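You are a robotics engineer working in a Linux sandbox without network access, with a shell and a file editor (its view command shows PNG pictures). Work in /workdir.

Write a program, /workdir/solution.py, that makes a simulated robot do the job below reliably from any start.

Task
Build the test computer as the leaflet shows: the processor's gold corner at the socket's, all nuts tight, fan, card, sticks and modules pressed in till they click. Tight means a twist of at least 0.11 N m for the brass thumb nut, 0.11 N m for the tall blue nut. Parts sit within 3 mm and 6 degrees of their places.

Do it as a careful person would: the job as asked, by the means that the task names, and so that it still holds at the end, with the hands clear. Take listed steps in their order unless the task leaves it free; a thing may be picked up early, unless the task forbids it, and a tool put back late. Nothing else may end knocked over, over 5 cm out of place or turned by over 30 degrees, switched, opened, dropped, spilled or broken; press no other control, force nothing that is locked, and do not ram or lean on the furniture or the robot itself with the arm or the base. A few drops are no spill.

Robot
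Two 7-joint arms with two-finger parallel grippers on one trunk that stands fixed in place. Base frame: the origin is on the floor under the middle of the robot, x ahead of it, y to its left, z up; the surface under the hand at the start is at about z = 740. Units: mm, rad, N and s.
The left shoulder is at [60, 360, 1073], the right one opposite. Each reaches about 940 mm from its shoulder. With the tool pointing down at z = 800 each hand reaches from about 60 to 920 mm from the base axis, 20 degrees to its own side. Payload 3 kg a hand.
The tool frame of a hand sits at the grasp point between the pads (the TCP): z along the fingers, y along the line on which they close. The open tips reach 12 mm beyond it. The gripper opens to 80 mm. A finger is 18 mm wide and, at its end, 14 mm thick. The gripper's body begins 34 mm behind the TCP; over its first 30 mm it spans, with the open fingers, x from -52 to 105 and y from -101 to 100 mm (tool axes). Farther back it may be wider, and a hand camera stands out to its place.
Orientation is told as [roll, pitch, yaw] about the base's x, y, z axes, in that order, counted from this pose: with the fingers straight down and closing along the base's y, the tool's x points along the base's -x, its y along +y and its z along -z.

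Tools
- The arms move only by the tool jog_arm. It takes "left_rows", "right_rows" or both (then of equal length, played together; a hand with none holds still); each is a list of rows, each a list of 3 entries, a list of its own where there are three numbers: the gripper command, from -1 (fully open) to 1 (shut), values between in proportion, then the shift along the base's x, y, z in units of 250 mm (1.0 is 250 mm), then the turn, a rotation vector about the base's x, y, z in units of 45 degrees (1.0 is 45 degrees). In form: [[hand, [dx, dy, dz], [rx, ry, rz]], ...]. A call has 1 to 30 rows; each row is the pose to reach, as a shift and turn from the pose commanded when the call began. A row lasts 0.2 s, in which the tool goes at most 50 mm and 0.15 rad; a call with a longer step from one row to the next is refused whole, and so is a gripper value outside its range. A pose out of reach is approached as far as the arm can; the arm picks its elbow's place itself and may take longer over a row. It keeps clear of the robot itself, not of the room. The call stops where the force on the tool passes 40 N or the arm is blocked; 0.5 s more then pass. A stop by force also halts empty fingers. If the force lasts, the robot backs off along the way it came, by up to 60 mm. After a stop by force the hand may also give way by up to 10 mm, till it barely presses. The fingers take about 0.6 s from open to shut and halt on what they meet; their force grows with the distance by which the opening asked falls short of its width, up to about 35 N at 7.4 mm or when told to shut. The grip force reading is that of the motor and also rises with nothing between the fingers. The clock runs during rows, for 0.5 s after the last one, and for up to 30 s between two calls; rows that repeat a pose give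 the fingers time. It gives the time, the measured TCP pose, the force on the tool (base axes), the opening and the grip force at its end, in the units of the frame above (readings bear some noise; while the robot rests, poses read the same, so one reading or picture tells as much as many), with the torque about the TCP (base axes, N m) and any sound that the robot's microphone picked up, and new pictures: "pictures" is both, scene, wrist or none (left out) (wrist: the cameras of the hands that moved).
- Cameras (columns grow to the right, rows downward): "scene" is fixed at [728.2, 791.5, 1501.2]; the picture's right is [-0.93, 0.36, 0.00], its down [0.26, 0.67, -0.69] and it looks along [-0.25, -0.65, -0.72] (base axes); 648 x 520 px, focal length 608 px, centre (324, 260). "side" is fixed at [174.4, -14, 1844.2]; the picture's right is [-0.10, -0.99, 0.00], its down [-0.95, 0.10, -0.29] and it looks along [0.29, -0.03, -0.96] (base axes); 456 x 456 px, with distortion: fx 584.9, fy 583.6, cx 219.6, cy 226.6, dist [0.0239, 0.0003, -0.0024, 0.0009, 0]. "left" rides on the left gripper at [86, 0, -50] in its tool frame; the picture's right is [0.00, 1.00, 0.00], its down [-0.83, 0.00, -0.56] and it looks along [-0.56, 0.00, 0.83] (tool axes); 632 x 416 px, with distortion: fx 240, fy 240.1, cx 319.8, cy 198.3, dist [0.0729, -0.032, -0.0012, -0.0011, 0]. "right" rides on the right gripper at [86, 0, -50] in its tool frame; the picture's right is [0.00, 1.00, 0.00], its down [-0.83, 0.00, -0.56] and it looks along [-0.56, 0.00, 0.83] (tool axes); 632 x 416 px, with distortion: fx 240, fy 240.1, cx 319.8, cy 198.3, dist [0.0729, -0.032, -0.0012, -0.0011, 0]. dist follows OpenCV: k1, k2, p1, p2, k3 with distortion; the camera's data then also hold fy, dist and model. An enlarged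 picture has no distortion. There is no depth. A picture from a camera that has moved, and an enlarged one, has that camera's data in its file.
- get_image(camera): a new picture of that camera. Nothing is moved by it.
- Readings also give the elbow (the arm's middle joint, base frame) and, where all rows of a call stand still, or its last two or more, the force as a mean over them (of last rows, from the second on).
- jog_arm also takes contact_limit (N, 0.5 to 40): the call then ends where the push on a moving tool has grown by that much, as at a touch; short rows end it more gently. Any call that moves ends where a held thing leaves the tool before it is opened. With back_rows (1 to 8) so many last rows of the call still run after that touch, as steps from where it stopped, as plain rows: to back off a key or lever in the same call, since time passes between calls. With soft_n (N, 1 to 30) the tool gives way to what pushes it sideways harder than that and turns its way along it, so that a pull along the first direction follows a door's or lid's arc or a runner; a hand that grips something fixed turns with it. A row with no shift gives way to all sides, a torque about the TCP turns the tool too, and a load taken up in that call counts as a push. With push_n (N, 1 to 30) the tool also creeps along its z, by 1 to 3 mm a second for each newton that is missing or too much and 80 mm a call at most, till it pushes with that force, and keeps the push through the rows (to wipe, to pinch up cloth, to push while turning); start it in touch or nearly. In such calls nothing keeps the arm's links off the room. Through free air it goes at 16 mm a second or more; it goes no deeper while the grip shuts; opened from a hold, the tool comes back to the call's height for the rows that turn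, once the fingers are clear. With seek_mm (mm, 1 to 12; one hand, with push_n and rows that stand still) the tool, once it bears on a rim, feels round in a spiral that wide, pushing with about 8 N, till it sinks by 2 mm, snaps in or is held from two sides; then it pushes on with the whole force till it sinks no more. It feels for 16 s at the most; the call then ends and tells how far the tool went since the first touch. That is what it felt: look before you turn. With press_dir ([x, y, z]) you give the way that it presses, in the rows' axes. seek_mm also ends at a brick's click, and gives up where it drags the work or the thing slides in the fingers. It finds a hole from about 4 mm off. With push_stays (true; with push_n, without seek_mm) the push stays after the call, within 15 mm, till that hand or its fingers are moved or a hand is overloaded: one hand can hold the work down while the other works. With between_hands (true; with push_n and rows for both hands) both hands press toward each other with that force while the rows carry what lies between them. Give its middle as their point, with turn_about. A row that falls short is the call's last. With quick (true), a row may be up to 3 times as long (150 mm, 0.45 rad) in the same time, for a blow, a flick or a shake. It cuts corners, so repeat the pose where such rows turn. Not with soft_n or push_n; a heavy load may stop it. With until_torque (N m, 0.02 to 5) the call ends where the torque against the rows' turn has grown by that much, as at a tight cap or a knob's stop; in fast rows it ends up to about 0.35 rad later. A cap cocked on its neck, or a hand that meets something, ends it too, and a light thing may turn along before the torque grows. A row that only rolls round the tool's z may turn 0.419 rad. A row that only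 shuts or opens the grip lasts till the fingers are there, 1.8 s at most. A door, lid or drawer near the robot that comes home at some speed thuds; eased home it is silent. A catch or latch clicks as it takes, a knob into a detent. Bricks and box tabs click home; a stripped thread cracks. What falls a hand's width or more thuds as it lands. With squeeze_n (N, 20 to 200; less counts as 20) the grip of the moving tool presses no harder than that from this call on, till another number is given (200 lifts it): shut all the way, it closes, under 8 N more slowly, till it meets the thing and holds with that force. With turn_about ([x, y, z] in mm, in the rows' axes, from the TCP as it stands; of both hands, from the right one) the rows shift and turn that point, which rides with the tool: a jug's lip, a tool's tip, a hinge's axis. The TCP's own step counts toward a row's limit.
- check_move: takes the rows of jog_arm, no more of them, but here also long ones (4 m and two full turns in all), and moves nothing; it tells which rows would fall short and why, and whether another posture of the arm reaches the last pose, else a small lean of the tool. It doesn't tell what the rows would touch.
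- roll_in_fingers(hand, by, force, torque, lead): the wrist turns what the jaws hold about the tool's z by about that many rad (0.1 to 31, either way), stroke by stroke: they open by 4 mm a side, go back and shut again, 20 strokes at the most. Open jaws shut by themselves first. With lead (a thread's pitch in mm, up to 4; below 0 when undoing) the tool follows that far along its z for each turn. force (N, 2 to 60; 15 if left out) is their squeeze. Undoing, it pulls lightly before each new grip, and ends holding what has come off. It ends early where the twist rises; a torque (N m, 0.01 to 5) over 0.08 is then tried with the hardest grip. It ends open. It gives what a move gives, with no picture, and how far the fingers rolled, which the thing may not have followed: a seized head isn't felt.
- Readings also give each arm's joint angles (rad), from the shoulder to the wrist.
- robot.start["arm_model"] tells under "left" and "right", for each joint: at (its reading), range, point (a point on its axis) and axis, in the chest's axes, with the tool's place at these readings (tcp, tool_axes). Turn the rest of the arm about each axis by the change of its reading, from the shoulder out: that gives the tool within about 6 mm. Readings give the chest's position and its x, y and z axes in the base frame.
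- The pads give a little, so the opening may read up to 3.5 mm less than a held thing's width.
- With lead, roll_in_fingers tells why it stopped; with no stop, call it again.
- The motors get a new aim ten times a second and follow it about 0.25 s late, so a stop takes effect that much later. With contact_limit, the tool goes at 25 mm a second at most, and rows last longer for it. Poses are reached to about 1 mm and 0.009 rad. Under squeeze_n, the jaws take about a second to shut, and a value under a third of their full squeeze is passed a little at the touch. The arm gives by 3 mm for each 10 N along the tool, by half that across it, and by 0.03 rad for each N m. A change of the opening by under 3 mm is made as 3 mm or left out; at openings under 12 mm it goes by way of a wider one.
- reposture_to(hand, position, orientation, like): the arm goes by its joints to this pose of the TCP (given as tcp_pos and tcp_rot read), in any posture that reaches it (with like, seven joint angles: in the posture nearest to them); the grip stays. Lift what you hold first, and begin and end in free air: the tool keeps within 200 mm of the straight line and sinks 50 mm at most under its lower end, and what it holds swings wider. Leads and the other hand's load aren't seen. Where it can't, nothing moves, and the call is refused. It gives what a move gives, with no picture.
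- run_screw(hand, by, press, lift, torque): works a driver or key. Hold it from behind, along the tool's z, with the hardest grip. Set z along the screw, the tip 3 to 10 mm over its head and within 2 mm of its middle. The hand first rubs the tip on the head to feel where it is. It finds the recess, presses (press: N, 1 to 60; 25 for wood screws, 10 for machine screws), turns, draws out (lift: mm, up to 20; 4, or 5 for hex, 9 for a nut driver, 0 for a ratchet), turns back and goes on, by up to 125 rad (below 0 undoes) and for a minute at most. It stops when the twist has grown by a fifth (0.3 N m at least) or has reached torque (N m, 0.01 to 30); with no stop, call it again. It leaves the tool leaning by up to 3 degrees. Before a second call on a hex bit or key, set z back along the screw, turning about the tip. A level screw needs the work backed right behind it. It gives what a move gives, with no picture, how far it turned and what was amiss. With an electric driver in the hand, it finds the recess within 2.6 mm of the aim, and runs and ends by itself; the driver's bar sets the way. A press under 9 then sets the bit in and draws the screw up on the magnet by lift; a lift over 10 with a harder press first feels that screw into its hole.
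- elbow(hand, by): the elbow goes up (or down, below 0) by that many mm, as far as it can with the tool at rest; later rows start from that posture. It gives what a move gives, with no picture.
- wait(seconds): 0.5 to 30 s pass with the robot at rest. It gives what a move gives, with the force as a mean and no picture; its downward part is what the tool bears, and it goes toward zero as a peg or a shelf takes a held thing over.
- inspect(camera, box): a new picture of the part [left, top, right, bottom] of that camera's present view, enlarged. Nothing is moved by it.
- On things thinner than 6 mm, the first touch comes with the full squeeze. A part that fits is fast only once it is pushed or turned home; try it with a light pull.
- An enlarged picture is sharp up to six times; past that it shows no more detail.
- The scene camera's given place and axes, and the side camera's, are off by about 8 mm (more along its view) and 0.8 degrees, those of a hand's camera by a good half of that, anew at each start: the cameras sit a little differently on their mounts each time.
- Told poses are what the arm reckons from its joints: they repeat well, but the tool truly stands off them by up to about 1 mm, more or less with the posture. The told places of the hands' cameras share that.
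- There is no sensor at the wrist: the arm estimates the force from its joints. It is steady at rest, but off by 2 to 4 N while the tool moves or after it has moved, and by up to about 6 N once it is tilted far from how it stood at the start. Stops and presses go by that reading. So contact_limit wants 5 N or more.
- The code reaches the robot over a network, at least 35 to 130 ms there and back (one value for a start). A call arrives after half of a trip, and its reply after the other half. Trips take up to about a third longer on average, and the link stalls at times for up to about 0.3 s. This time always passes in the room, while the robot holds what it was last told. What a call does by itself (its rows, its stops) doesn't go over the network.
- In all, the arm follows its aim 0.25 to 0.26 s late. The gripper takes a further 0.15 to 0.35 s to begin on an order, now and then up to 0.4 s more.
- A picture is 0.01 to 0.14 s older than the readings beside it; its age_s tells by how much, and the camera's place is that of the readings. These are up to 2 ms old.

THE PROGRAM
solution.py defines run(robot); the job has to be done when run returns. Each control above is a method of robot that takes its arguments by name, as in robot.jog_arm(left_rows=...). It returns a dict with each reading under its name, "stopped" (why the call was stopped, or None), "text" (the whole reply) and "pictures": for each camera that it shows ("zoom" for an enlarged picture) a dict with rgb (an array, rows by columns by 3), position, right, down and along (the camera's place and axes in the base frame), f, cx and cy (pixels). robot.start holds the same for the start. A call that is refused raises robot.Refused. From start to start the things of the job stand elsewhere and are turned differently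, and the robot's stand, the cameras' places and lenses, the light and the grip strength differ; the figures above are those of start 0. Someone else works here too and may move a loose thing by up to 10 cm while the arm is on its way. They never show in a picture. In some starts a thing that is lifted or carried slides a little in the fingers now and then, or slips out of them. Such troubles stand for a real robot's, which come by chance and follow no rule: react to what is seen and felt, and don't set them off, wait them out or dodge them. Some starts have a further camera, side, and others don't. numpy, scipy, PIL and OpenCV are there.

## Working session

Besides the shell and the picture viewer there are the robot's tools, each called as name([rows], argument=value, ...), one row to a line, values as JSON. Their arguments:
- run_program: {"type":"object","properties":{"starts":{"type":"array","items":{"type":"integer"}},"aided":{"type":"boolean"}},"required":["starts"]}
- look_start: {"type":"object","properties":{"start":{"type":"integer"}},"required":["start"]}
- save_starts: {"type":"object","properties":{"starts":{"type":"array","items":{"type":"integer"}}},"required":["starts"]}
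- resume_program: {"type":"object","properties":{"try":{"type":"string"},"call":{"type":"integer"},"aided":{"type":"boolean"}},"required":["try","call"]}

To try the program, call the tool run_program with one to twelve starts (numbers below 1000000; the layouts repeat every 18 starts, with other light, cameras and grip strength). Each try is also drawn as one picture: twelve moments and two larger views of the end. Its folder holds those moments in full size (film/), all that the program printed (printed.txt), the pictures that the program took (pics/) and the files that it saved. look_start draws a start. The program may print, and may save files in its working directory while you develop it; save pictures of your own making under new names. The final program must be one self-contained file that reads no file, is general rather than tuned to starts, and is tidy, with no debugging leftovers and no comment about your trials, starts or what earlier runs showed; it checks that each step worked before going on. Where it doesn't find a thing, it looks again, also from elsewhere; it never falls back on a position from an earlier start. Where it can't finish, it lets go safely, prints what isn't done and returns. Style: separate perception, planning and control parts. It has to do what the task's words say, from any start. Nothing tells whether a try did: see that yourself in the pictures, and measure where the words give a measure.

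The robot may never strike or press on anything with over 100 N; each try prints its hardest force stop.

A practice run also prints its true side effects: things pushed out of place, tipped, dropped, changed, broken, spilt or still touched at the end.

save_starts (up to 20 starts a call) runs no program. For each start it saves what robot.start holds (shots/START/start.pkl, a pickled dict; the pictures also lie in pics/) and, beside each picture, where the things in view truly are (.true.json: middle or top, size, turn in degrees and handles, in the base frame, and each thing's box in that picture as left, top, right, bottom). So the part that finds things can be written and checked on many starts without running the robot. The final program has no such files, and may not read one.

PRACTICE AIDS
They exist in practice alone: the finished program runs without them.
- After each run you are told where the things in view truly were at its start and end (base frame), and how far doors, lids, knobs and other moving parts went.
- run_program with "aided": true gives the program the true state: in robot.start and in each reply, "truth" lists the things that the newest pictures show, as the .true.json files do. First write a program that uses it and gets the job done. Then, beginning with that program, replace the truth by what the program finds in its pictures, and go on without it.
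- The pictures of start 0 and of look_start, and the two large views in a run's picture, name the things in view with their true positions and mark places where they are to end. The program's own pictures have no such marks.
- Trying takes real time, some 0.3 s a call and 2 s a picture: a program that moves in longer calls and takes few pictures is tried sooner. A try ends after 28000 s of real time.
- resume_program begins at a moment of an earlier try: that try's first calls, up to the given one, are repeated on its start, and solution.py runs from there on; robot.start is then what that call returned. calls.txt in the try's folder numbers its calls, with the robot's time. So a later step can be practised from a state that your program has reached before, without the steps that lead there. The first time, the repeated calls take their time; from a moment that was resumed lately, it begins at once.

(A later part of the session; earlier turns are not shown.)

```bash
cd /workdir && cat src/44_plan.py
```

```text
# ---------------------------------------------------------------------------
# Planning: holds, transfers, routes and viewpoints
# ---------------------------------------------------------------------------

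MOST_LEAN = 52.0
LOOK_BACK = 65.0
EASY = 24.0
DRAG = 45.0
ELBOW_ROOM = 115.0
HANDS_APART, FINGERS_APART = 14.0, 6.0
LAYING_TOOLS = np.array([turn(x=roll) @ tool_pose((0, 0, 0), 0, pitch) for roll in (0, -9, 9, -18, 18)
                         for pitch in range(-24, 49 - abs(roll), 4)])

Stance = namedtuple('Stance', 'cost side tool part', defaults=(None, None, None))
Transfer = namedtuple('Transfer', 'cost thing hold pick put place handover', defaults=(None,) * 6)
Handover = namedtuple('Handover', 'cost hold part', defaults=(None, None))
Sweep = namedtuple('Sweep', 'cost side hold first last', defaults=(None,) * 4)
Passage = namedtuple('Passage', 'stops posture onward', defaults=(None, ()))
NO_STANCE, NO_TRANSFER = Stance(np.inf), Transfer(np.inf)


def cheapest(options, default):
    return min(options, key=lambda option: option.cost, default=default)


def lean_of(tools):
    return np.degrees(np.arccos(np.clip(-tools[..., 2, 2], -1, 1)))


def lean_cost(tools, most=MOST_LEAN):
    return np.where(lean_of(tools) <= most, (lean_of(tools) / 15) ** 2, np.inf)[()]


class Hold:
    """A way to hold a part: tool is the tool's pose in the part's axes."""

    def __init__(self, kind, pinch, tool, cost):
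        self.kind, self.pinch, self.tool, self.cost = kind, pinch, tool, cost
        self.opening, self.release = (min(OPEN, pinch.width + play) for play in pinch.plays)

    @property
    def fingers(self):
        return finger_skin(self.pinch.width, max(self.opening, self.release))

    @functools.cache
    def clears(self, other):
        """Whether two hands can have this hold and another on one part."""
        return all(solid.distance(carry(inverse(other.tool) @ self.tool, points[::3])).min() > room
                   for points, solids, room in ((self.fingers, finger_solids(other.opening), FINGERS_APART),
                                                (body_skin(), HAND_BODY + finger_solids(other.opening), HANDS_APART))
                   for solid in solids)

    def fits(self):
        """Whether the hand keeps off the rest of the part."""
        skin = carry(inverse(self.tool), self.kind.skin)
        return (all(solid.distance(skin).min() > 4 for solid in HAND_BODY)
                and all(solid.distance(skin).min() > 0 for solid in finger_solids(self.opening)))


@functools.cache
def holds_of(kind):
    holds = []
    for rank, pinch in enumerate(kind.pinches):
        offsets = [(0.0, short) for short in np.linspace(0, pinch.slack, 1 + int(np.ceil(pinch.slack / 1.5)))]
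        offsets += [(aside, pinch.slack) for aside in (-5.5, -3, 3, 5.5) if pinch.slack > 7]
        for sign, pitch in itertools.product((1, -1), range(-180, 180, 4)):
            across = turn(x=90 * sign) if pinch.axis[2] else turn(z=heading(sign * pinch.axis) - 90)
            tool = shift(*pinch.spot) @ across @ tool_pose((0, 0, 0), 0, pitch)
            holds += [Hold(kind, pinch, tool @ shift(aside, 0, -short),
                           min(rank, 1) + pinch.risk + 0.2 * short + 0.7 * abs(aside)) for aside, short in offsets]
    return holds, np.array([hold.tool for hold in holds]), np.array([hold.cost for hold in holds])


def holds_for(kind, *poses, most_lean=MOST_LEAN):
    """The holds that serve a part in all of these poses, with their costs, the best first."""
    holds, tools, costs = holds_of(kind)
    costs = costs + sum(lean_cost(pose @ tools, most_lean) for pose in poses)
    return [(costs[index], holds[index]) for index in np.argsort(costs, kind='stable') if costs[index] < np.inf]


def alike(kind, pose):
    """The poses that a part could just as well be said to have."""
    if abs(pose[2, 2]) > 0.9:
        return [pose @ turn(z=yaw) for yaw in kind.turns]
    return [pose, pose @ shift(z=SPACER_HEIGHT) @ turn(x=180)] if kind is SPACER else [pose]


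def rough_holds(thing):
    """Yields holds from above on a part as it lies, whichever way that is."""
    kind, to_part = thing.kind, inverse(thing.pose)
    for yaw, along in itertools.product(range(0, 180, 10), (0, -1, 1) + (-1.9, 1.9) * int(kind.radius > 50)):
        frame = shift(*thing.middle) @ turn(z=yaw)
        skin = carry(inverse(frame) @ thing.pose, kind.skin)
        x = along * max(5.0, 0.45 * skin[:, 0].max())
        between = skin[np.abs(skin[:, 0] - x) < 10]
        low, high = between.min(0), between.max(0)
        flanks = [between[np.abs(between[:, 1] - y) < 1.5] for y in (low[1], high[1])]
        skew = max(0.0, max(flank[:, 0].min() for flank in flanks) - min(flank[:, 0].max() for flank in flanks))
        shallowest = max(low[2] + 1, min(flank[:, 2].max() for flank in flanks) - 2.5)
        spot = frame @ shift(x, (low[1] + high[1]) / 2, shallowest + FINGER_TIP)
        pinch = Pinch((to_part @ spot)[:3, 3], round(high[1] - low[1]), (to_part @ frame)[:3, 1], 0, (8, 14))
        for deeper, half, pitch in itertools.product((6, 3, 0) * (pinch.width < OPEN - 8), (0, 180), range(-45, 46, 15)):
            tool = tool_pose((0, 0, 0), half, pitch)
            corner = min(carry(tool, [(-9, 0, FINGER_TIP), (9, 0, FINGER_TIP)]), key=lambda point: point[2])
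            tool = shift(-corner[0] * min(1, abs(pitch) / 45), 0, -FINGER_TIP - deeper - corner[2]) @ tool
            cost = pinch.width / 10 + 2 * abs(along) + skew + (6 - deeper) * (0.4 + abs(pitch) / 15)
            yield Hold(kind, pinch, to_part @ spot @ tool, cost)


def righting(hold):
    """The cost and the pose in which to lay down a held part: as nearly upright as may be, a keyed one flat."""
    kind, poses = hold.kind, LAYING_TOOLS @ inverse(hold.tool)
    ups = np.array([rest[2, :3] for rest in (kind.rests[1:] if kind in KEYED else kind.rests[:1])])
    agreement = poses[:, 2, :3] @ ups.T
    agreement = np.abs(agreement) if kind in KEYED else agreement
    costs = lean_cost(LAYING_TOOLS) + np.degrees(np.arccos(np.clip(agreement.max(1), -1, 1))) / 2.5
    return costs.min(), placed(poses[costs.argmin()], (0, 0, 0)) @ shift(*-kind.middle)


def lookout(tool):
    """From where the hand's camera has a good view of what the tool is to reach."""
    return shift(z=LOOK_BACK) @ tool


class Setting:
    """The bench without the parts to be moved, and with any places filled: where could a hand stand?"""

    def __init__(self, planner, without, filled):
        self.planner, self.scene, self.arms = planner, planner.scene, planner.arms
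        parts = [(thing.kind, thing.pose) for thing in self.scene.things if thing not in without]
        parts += [(place.kind, self.scene.pose_of(place)) for place in filled]
        solids = [solid.moved(pose) for kind, pose in parts for solid in kind.bodies]
        self.relief = Relief(self.scene.corner, solids, planner.fixed.heights)
        self.stances = {}

    def tool_cost(self, side, tool, fingers, limit=np.inf):
        """What speaks against a pose, its lean apart; not worked out beyond the limit."""
        arm = self.arms[side]
        if not arm.may_reach(tool):
            return np.inf
        cost = (arm.twist(tool) / 110) ** 2 + (max(0.0, -arm.sign * tool[1, 3] - 60) / 70) ** 2
        cost += self.planner.shunning(side, tool)
        for term in (lambda: self.relief.crowding(tool, fingers), lambda: self.planner.strain(side, tool)):
            cost = cost + term() if cost < limit else np.inf
        return cost

    def stance(self, side, hold, poses):
        """The best way for a hand to have this hold on a part in one of these poses."""
        key = side, hold, poses[0].tobytes()
        if key not in self.stances:
            arm, best = self.arms[side], NO_STANCE
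            for pose in sorted(poses, key=lambda pose: abs(arm.twist(pose @ hold.tool))):
                tool = pose @ hold.tool
                cost = self.tool_cost(side, tool, hold.fingers, best.cost)
                if cost < best.cost and self.planner.strain(side, lookout(tool)) < np.inf:
                    best = Stance(cost, side, tool, pose)
            self.stances[key] = best
        return self.stances[key]

    def transfer(self, thing, start, goal, place=None, limit=np.inf):
        """The best way to take a part at one pose and to let it go at another."""
        starts, goals = alike(thing.kind, start), alike(thing.kind, goal)
        best = Transfer(limit)
        for (cost, hold), side in itertools.product(holds_for(thing.kind, start, goal), self.arms):
            cost += 0.5 * (side != self.planner.busy_side)
            if cost < best.cost and hold.fits:
                put = self.stance(side, hold, goals)
                pick = self.stance(side, hold, starts) if cost + put.cost < best.cost else NO_STANCE
                if cost + pick.cost + put.cost < best.cost:
                    best = Transfer(cost + pick.cost + put.cost, thing, hold, pick, put, place)
        return best if best.thing else NO_TRANSFER

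    def sides_for(self, kind, pose, *others, limit=np.inf):
        """The hands that could have a part in this pose, with a hold that would serve other poses too."""
        poses, holds = alike(kind, pose), holds_for(kind, pose, *others)
        return [side for side in self.arms if any(
            hold.fits and cost + self.stance(side, hold, poses).cost < limit for cost, hold in holds if cost < limit)]

    def gaps(self):
        """For each cell, the distance to the nearest that is not known to be bare bench."""
        bare = np.zeros(self.relief.heights.shape, np.uint8)
        bare[self.relief.cells(self.scene.spots[self.scene.seen])] = 1
        bare = cv2.dilate(bare, np.ones((17, 17), np.uint8)) & (self.relief.heights < TABLE + 0.5)
        return cv2.distanceTransform(bare, cv2.DIST_L2, 5)

    def board_rest_poses(self, board):
        """Yields the other poses that the mainboard could take on its rest, without covering a known part."""
        others = np.array([thing.middle for thing in self.scene.things if thing is not board])
        for x, y, yaw in itertools.product((-36, -18, 0, 18, 36), (-40, 0, 40), range(0, 360, 90)):
            pose = self.scene.tray @ ON_BOARD_REST @ shift(x, y) @ turn(z=yaw)
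            differs = length((pose - board.pose)[:2, 3]) > 20 or abs(pose[:3, 0] @ board.pose[:3, 0]) < 0.8
            if (differs and self.relief.headroom(carry(pose, BOARD.skin), 4) > -0.5
                    and BOARD.bodies[0].distance(carry(inverse(pose), others) * (1, 1, 0)).min() > 14):
                yield pose

    def free_poses(self, thing, wish, rests):
        """Yields poses on the bare bench that a part could take, the best first.

        wish gives a spot's cost; rests are the ways to lie there, each with a cost.
        """
        kind, spots = thing.kind, self.scene.spots[self.scene.seen]
        wishes = [wish(spot) for spot in spots]
        options = [(4 + wish(pose[:3, 3]), pose) for pose in self.board_rest_poses(thing)] if kind is BOARD else []
        for change, rest in rests:
            for yaw in range(0, 360 // len(kind.turns) if abs(rest[2, 2]) > 0.999 else 360, 30):
                pose = turn(z=yaw) @ rest
                outline = carry(pose, kind.skin[::len(kind.skin) // 500 + 1])
                gaps = self.gaps[self.relief.cells(spots[:, None] + outline)].min(1)
                options += [(change + max(0.0, 60 - gap) / 8 + cost, shift(*spot[:2], TABLE) @ pose)
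                            for spot, gap, cost in zip(spots, gaps, wishes) if gap > 6]
        chosen = {}
        for _, pose in sorted(options, key=leading):
            near = chosen.setdefault(pose[:3, :3].tobytes(), [])
            if all(length(other - pose[:2, 3]) > 50 for other in near):
                near.append(pose[:2, 3])
                yield pose

    def laying(self, thing, side, hold):
        """Where a hand can lay down what it holds, if may be so that either hand can take it again."""
        def wish(spot):
            return length(spot - thing.middle) / 200 + sum(
                max(0.0, length(spot[:2] - arm.points[0, :2]) - 660) / 20 for arm in self.arms.values())

        kind, best = thing.kind, NO_STANCE
        rest = kind.resting(righting(hold)[1])
        rest = shift(z=max(0.0, 1 - carry(rest @ hold.tool, hold.fingers)[:, 2].min())) @ rest
        for rank, pose in enumerate(itertools.islice(self.free_poses(thing, wish, [(0, rest)]), 120)):
            stance = self.stance(side, hold, alike(kind, pose) if pose[2, 2] > 0.999 else [pose])
            cost = stance.cost + 0.05 * rank
            if cost < best.cost:
                cost += (20, 4, 0)[len(self.sides_for(kind, self.scene.settled(kind, pose), limit=EASY / 2))]
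            best = cheapest([best, stance._replace(cost=cost)], best)
        return best

    def salvage(self, thing):
        """A transfer that takes a part out of a cramped or askew pose by any hold, to a free spot."""
        options = [(hold.cost + lean_cost(thing.pose @ hold.tool), hold) for hold in rough_holds(thing)]
        options = [(cost + righting(hold)[0], hold) for cost, hold in options
                   if self.relief.headroom(carry(thing.pose @ hold.tool, hold.fingers), 1) > 0.5]
        best, layings = NO_TRANSFER, 0
        for (cost, hold), side in itertools.product(sorted(options, key=leading), self.arms):
            pick = self.stance(side, hold, [thing.pose]) if cost + 3 < best.cost and layings < 6 else NO_STANCE
            if cost + pick.cost + 3 < best.cost and hold.fits:
                put, layings = self.laying(thing, side, hold), layings + 1
                best = cheapest([best, Transfer(cost + pick.cost + put.cost, thing, hold, pick, put)], best)
        return best

    def takings(self, kind, pose):
        """The costs, holds and stances with which either hand could have a part, leaning but little."""
        found = {}
        for (cost, hold), side in itertools.product(holds_for(kind, pose, most_lean=33), self.arms):
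            shallow = length(hold.tool[:3, 3] - hold.pinch.spot) > 0.7 * hold.pinch.slack
            key = side, hold.pinch, hold.tool[:3, :3].tobytes(), shallow
            if key not in found and hold.fits:
                stance = self.stance(side, hold, [pose])
                if stance.side:
                    found[key] = cost + stance.cost, hold, stance
        return list(found.values())

    def meeting(self, side, giving, taking):
        """The best pose in the air for a part that passes from the hand on this side to the other."""
        ways = np.array([giving.tool[:3, 2], taking.tool[:3, 2]])
        left, up = self.arms[side].sign * unit(ways[1] - ways[0]), -unit(ways.sum(0))
        level = np.eye(4)
        level[:3, :3] = np.cross(left, up), left, up
        options = []
        for x, yaw, roll in itertools.product((460, 560), (0, -25, 25), (0, -12, 12)):
< truncated lines 270-278 >
...airs = itertools.product(self.takings(thing.kind, start), self.takings(thing.kind, goal))
        best = NO_TRANSFER
        for (cost, giving, pick), (more, taking, put) in sorted(pairs, key=lambda pair: pair[0][0] + pair[1][0]):
            across = -0.85 < giving.tool[:3, 2] @ taking.tool[:3, 2] < 0.5
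            if cost + more + 6 < best.cost and pick.side != put.side and across and giving.clears(taking):
                handover = self.meeting(pick.side, giving, taking)
                best = cheapest([best, Transfer(cost + more + handover.cost, thing, giving, pick, put, place, handover)], best)
        return best

    def conveyance(self, thing, start, goal, place=None, limit=np.inf):
        """The best transfer by one hand; a keyed part that has fallen over is rather stood up with both."""
        passing = self.passing(thing, start, goal, place) if thing.kind in KEYED and start[2, 2] < 0.9 else NO_TRANSFER
        return passing if passing.cost < limit else self.transfer(thing, start, goal, place, limit)

    def detour(self, thing, goal, wish, later=None):
        """A transfer to a free spot from which the part can go on to its goal, if it has one.

        later is the setting in which it will go on, where that is not this one.
        """
        kind, later = thing.kind, later or self
        takers = self.sides_for(kind, thing.pose)
        givers = takers if goal is None else later.sides_for(kind, goal, thing.pose) or later.sides_for(kind, goal)

        def cost_of(spot):
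            return wish(spot) + sum(min(max(0.0, length(spot[:2] - self.arms[side].points[0, :2]) - 620) / 15
                                        for side in sides) for sides in (takers, givers))

        rests = [(0 if rest[2, 2] > 0.9 else 1 + angle_between(rest[2, :3], thing.pose[2, :3]) / 10, rest)
                 for rest in kind.rests if abs(rest[2, 2]) < 0.9 or kind not in KEYED]
        found, tries = [], bool(takers and givers) * (60 if kind in KEYED else 600)
        for rank, pose in enumerate(itertools.islice(later.free_poses(thing, cost_of, rests), tries)):
            limit = cheapest(found, NO_TRANSFER).cost - 0.03 * rank
            second = Transfer(0.0) if goal is None else later.conveyance(thing, pose, goal, limit=limit)
            first = self.transfer(thing, thing.pose, pose, limit=limit - second.cost) if second.cost < limit else second
            if first.thing:
                found.append(first._replace(cost=first.cost + second.cost + 0.03 * rank))
            if found and 0.03 * rank > 0.1 * found[-1].cost:
                break
        return cheapest(found, NO_TRANSFER)

    def dragging(self, thing):
        """A transfer without a hold: shut fingers bear on a part and draw it to where there is more room."""
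        skin, fingers = carry(thing.pose, thing.kind.skin), finger_skin(0.0)
        tops = Relief(self.scene.corner, moved(thing.kind.bodies, thing.pose))
        ways = [turn(z=yaw)[:3, 0] * DRAG for yaw in range(0, 360, 10)]
        ways = [(self.relief.hemming(skin + way, 11) + 10 * sum(
            self.relief.hemming(skin + share * way, 0) for share in (0.3, 0.65, 1)), way) for way in ways]
        best = NO_TRANSFER
        for (cost, way), side, yaw, pitch in itertools.product(
                sorted(ways, key=leading), self.arms, range(0, 360, 30), (0, 20)):
            tool = tool_pose(thing.middle + 60 * UP, yaw, pitch) @ shift(z=-FINGER_TIP)
            tool = shift(z=-tops.headroom(carry(tool, fingers), 0)) @ tool
            cost += lean_cost(tool)
            pick, put = (Stance(self.tool_cost(side, shift(z=2) @ pose, fingers, best.cost - cost), side, pose)
                         for pose in (tool, shift(*way) @ tool))
            best = cheapest([best, Transfer(cost + pick.cost + put.cost, thing, None, pick, put)], best)
        return best

    def sweep(self, nut):
        """The widest turn that a hand can give a nut on its stud, in yaws of the tool."""
        seat, best = shift(*self.scene.pose_of(nut.place)[:3, 3] - UP), Sweep(np.inf)
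        for (base, hold), (side, arm) in itertools.product(holds_for(nut.kind, seat), self.arms.items()):
            base += lean_of(hold.tool) / 2 + (side != self.planner.busy_side)
            centred = abs(carry(inverse(hold.tool), hold.pinch.spot)[0]) < 1
            if base + 5 < best.cost and centred and hold.tool[1, 1] > 0.5 and lean_of(hold.tool) < 17:
                yaws = heading(arm.wrist(seat @ hold.tool)) - 45 * arm.sign + np.arange(150, -151, -10)
                costs = [self.tool_cost(side, seat @ turn(z=yaw) @ hold.tool, hold.fingers) for yaw in yaws]
                for first, last in itertools.combinations(range(len(yaws)), 2):
                    span = yaws[first] - yaws[last]
                    cost = base + max(costs[first:last + 1]) + 900 / span
                    if 35 < span < 185 and cost < best.cost:
                        best = Sweep(cost, side, hold, yaws[first], yaws[last])
        return best

    def best_tool(self, options, fingers):
        """The best of some poses, each with a cost of its own, for either hand."""
        best = NO_STANCE
        for (cost, tool), side in itertools.product(sorted(options, key=lambda option: option[0]), self.arms):
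            cost += 0.5 * (side != self.planner.busy_side)
            cost += self.tool_cost(side, tool, fingers, best.cost - cost)
            best = Stance(cost, side, tool) if cost < best.cost else best
        return best

    def crowning(self, thing):
        """How shut fingers can bear on a part in its place."""
        spot, yaw = thing.kind.crown
        seat = self.scene.pose_of(thing.place)
        tools = [seat @ tool_pose(spot, yaw + half, pitch) @ shift(z=-FINGER_TIP)
                 for half in (0, 180) for pitch in range(-20, 21, 5)]
        return self.best_tool([(lean_cost(tool), tool) for tool in tools], finger_skin(0.0))

    def vantage(self, target, distance, yaw=0.0, pitch=22.0):
        """From where a hand's camera looks at a point, as nearly as may be with this yaw and pitch."""
        options = []
        for swing, tip, farther in itertools.product(range(-180, 180, 30), (-30, -20, -10, 0, 10), (0, 60)):
            camera = tool_pose((0, 0, 0), yaw + swing, pitch + tip) @ CAMERA_MOUNT
            tool = tool_pose(target - (distance + farther) * camera[:3, 2] - camera[:3, 3], yaw + swing, pitch + tip)
            options.append((abs(swing) / 12 + abs(tip) / 4 + farther / 8, tool))
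        return self.best_tool(options, finger_skin(OPEN))

    def route(self, side, start, end, points):
        """The stops of a move: up as far as the points on the tool need it, across and down.

        It may bend away from the leaflet and the walls.
        """
        routes, (x, y) = [], self.scene.tray[:2, 3]
        for rear, right in itertools.product((np.inf, x - 30), (-np.inf, y - 60)):
            bends = [placed(pose, (min(pose[0, 3], rear), max(pose[1, 3], right), pose[2, 3]))
                     for pose in (start, end) if pose[0, 3] > rear or pose[1, 3] < right]
            if bends or not routes:
                routes.append(self.route_through(side, [start, *bends, end], points))
        return min(routes, key=lambda route: route[0])[1]

    def route_through(self, side, corners, points):
        """The cost and the stops of a route that passes over these poses."""
        start, end = corners[0], corners[-1]
        poses = [start] + [pose for leg in zip(corners, corners[1:]) for pose in self.arms[side].way(*leg, 15)]
        shapes = [carry(pose, points) for pose in poses]
        floor = TABLE + 70 * (length((end - start)[:2, 3]) > 120)
        level = max(pose[2, 3] + max(18 - self.relief.headroom(shape, 11), floor - shape[:, 2].min())
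                    for pose, shape in zip(poses, shapes))
        rooms = [self.relief.wall_room(shape) for shape in shapes]
        squeeze = max(0.0, min(25, rooms[0], rooms[-1]) - min(rooms))
        stops = [at_height(pose, max(level, pose[2, 3])) for pose in corners]
        stops = stops[:1] * 2 * int(level > start[2, 3]) + stops[1:] + [stops[-1], end] * int(level > end[2, 3])
        return level + 30 * len(corners) + 30 * squeeze, [start] + stops

    def passage(self, side, joints, start, end, points, loaded):
        """A route. Where the arm would fare badly on it, or its posture has drifted, it leads to a
        roomy spot first, where the arm takes a fresh posture, and onward from there."""
        arm, rate = self.arms[side], functools.partial(self.planner.roughness, side)
        stops, posture = self.route(side, start, end, points), arm.posture(end)
        roughness, ending = rate(joints, stops)
        drifted = abs(ending[2]) > abs(posture[2]) + (1.2 if loaded else 0.6)
        near = length((end - start)[:2, 3]) < 40 and length(turn_between(start, end)) < 15
        if near or (roughness < 1 and not drifted):
            return Passage(stops)
        hub = min(self.scene.tray[0, 3] - 30, 600), -30 + 130 * arm.sign, 1010
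        inward = [self.route(side, start, placed(pose, hub), points) for pose in (arm.levelled(start), start)]
        inward = min(inward, key=lambda stops: max(0.9, rate(joints, stops)[0]))
        onward = [self.route(side, placed(pose, hub), end, points) for pose in (arm.levelled(end), end)]
        postures = [arm.posture(onward[0][0]), rate(posture, onward[1][::-1])[1]]
        rates = [max(0.9, rate(*option)[0]) for option in zip(postures, onward)]
        if max(rate(joints, inward)[0], min(rates)) > max(1.0, roughness):
            return Passage(stops)
        return Passage(inward, postures[np.argmin(rates)], onward[np.argmin(rates)])


class Planner:
    """Chooses the next transfer, and remembers the poses that did not work out."""

    def __init__(self, scene, arms):
        self.scene, self.arms = scene, arms
        self.fixed = Relief(scene.corner, scene.fixtures)
        self.busy_side = 'right'
        self.shunned = []

    def setting(self, *without, filled=()):
        return Setting(self, without, filled)

    def elbow_cost(self, elbow_y):
        room = elbow_y - self.scene.tray[1, 3] - BENCH_Y[0]
        return max(0.0, 170 - room) / 10 if room > ELBOW_ROOM else np.inf

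    def strain(self, side, tool):
        cost, elbow_y = self.arms[side].strain(tool)
        return cost + self.elbow_cost(elbow_y)

    def roughness(self, side, joints, stops):
        """How badly the arm would fare on a move, where below 1 is well; and its joints at the end."""
        arm = self.arms[side]
        track = arm.follow(joints, stops)
        frames = [arm.forward(joints) for joints in track]
        spare = arm.spare(track).min(0)
        faults = [(0.45 - spare[[0, 1, 2, 4]].min()) / 0.1, (0.3 - spare.min()) / 0.12,
                  np.abs(np.diff(track, axis=0)).max() / 0.35, length((frames[-1][0] - stops[-1])[:3, 3]) / 3,
                  min(self.elbow_cost(min(frame[1][3, 1] for frame in frames)) / 4.5, 9.0)]
        return max(faults), track[-1]

    def shunning(self, side, tool):
        return 6.0 * sum(side == other.side and length((tool - other.tool)[:3, 3]) < 15
                         and np.abs(tool - other.tool)[:3, :3].max() < 0.3 for other in self.shunned)

    def goal(self, place):
        """The pose in which a part may be let go at the latest."""
        return shift(z=place.inside - 2) @ self.scene.pose_of(place)

    def transfers(self, places):
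        """Yields what could be done next for these places, the most direct first; not each is a transfer."""
        kind = places[0].kind
        if kind is BOARD:
            yield self.forestalling()
        yield self.delivery(max(places, key=self.remoteness))
        for thing in sorted(self.scene.loose(kind), key=lambda thing: not thing.fallen):
            setting = self.setting(thing)
            if thing.fallen:
                dragging = setting.dragging(thing)
                yield cheapest([setting.salvage(thing), dragging._replace(cost=dragging.cost + 40)], None)
            yield self.clearing(thing)
            if not thing.fallen and kind not in KEYED + [BOARD]:
                yield setting.salvage(thing)

    def remoteness(self, place):
        return min(length(self.goal(place)[:3, 3] - arm.points[0]) for arm in self.arms.values())

    def delivery(self, place):
        """The transfer of a loose part to a place, or else one that leads up to it."""
        goal, best = self.goal(place), NO_TRANSFER
        settings = {thing: self.setting(thing) for thing in self.scene.loose(place.kind)}
        for thing, setting in settings.items():
            best = cheapest([best, setting.conveyance(thing, thing.pose, goal, place, best.cost)], best)
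        for thing, setting in settings.items() if best.cost > 36 else ():
            relay = setting.detour(thing, goal, lambda spot: (length(spot - thing.middle) + length(spot - goal[:3, 3])) / 200)
            best = cheapest([best, relay._replace(cost=relay.cost + 14)], best)
        return best

    def forestalling(self):
        """A transfer that moves a part which the growing build would put out of reach."""
        for number, places in enumerate(STEPS):
            filled = [place for earlier in STEPS[:number] for place in earlier if not self.scene.at(place)]
            for thing in self.scene.loose(places[0].kind) if BOARD_PLACE in filled else ():
                later = self.setting(thing, *self.scene.of(BOARD), filled=filled)
                if not later.sides_for(thing.kind, thing.pose, limit=EASY):
                    now = self.setting(thing)
                    transfer = now.detour(thing, self.goal(places[0]), lambda spot: length(spot - thing.middle) / 200,
                                          self.setting(thing, filled=filled))
                    if transfer.thing and transfer.pick.cost < EASY / 2:
                        return transfer
        return NO_TRANSFER

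    def clearing(self, thing):
        """A transfer that takes a neighbour out of the way to a part."""
        others = [other for other in self.scene.loose() if other is not thing
                  and length(other.middle - thing.middle) < 125 + other.kind.radius]
        others.sort(key=lambda other: (not self.setting(thing, other).sides_for(thing.kind, thing.pose),
                                       length(other.middle - thing.middle) - other.kind.radius))
        transfers = (self.removal(other, thing.middle) for other in others
                     if other.kind not in KEYED or abs(other.pose[2, 2]) < 0.9)
        return next((transfer for transfer in transfers if transfer.thing), NO_TRANSFER)

    def removal(self, thing, avoided):
        """A transfer that takes a part well away from a point."""
        clear = 150 + thing.kind.radius
        return self.setting(thing).detour(
            thing, None, lambda spot: max(0.0, clear - length(spot - avoided)) / 12 + length(spot - thing.middle) / 200)
```

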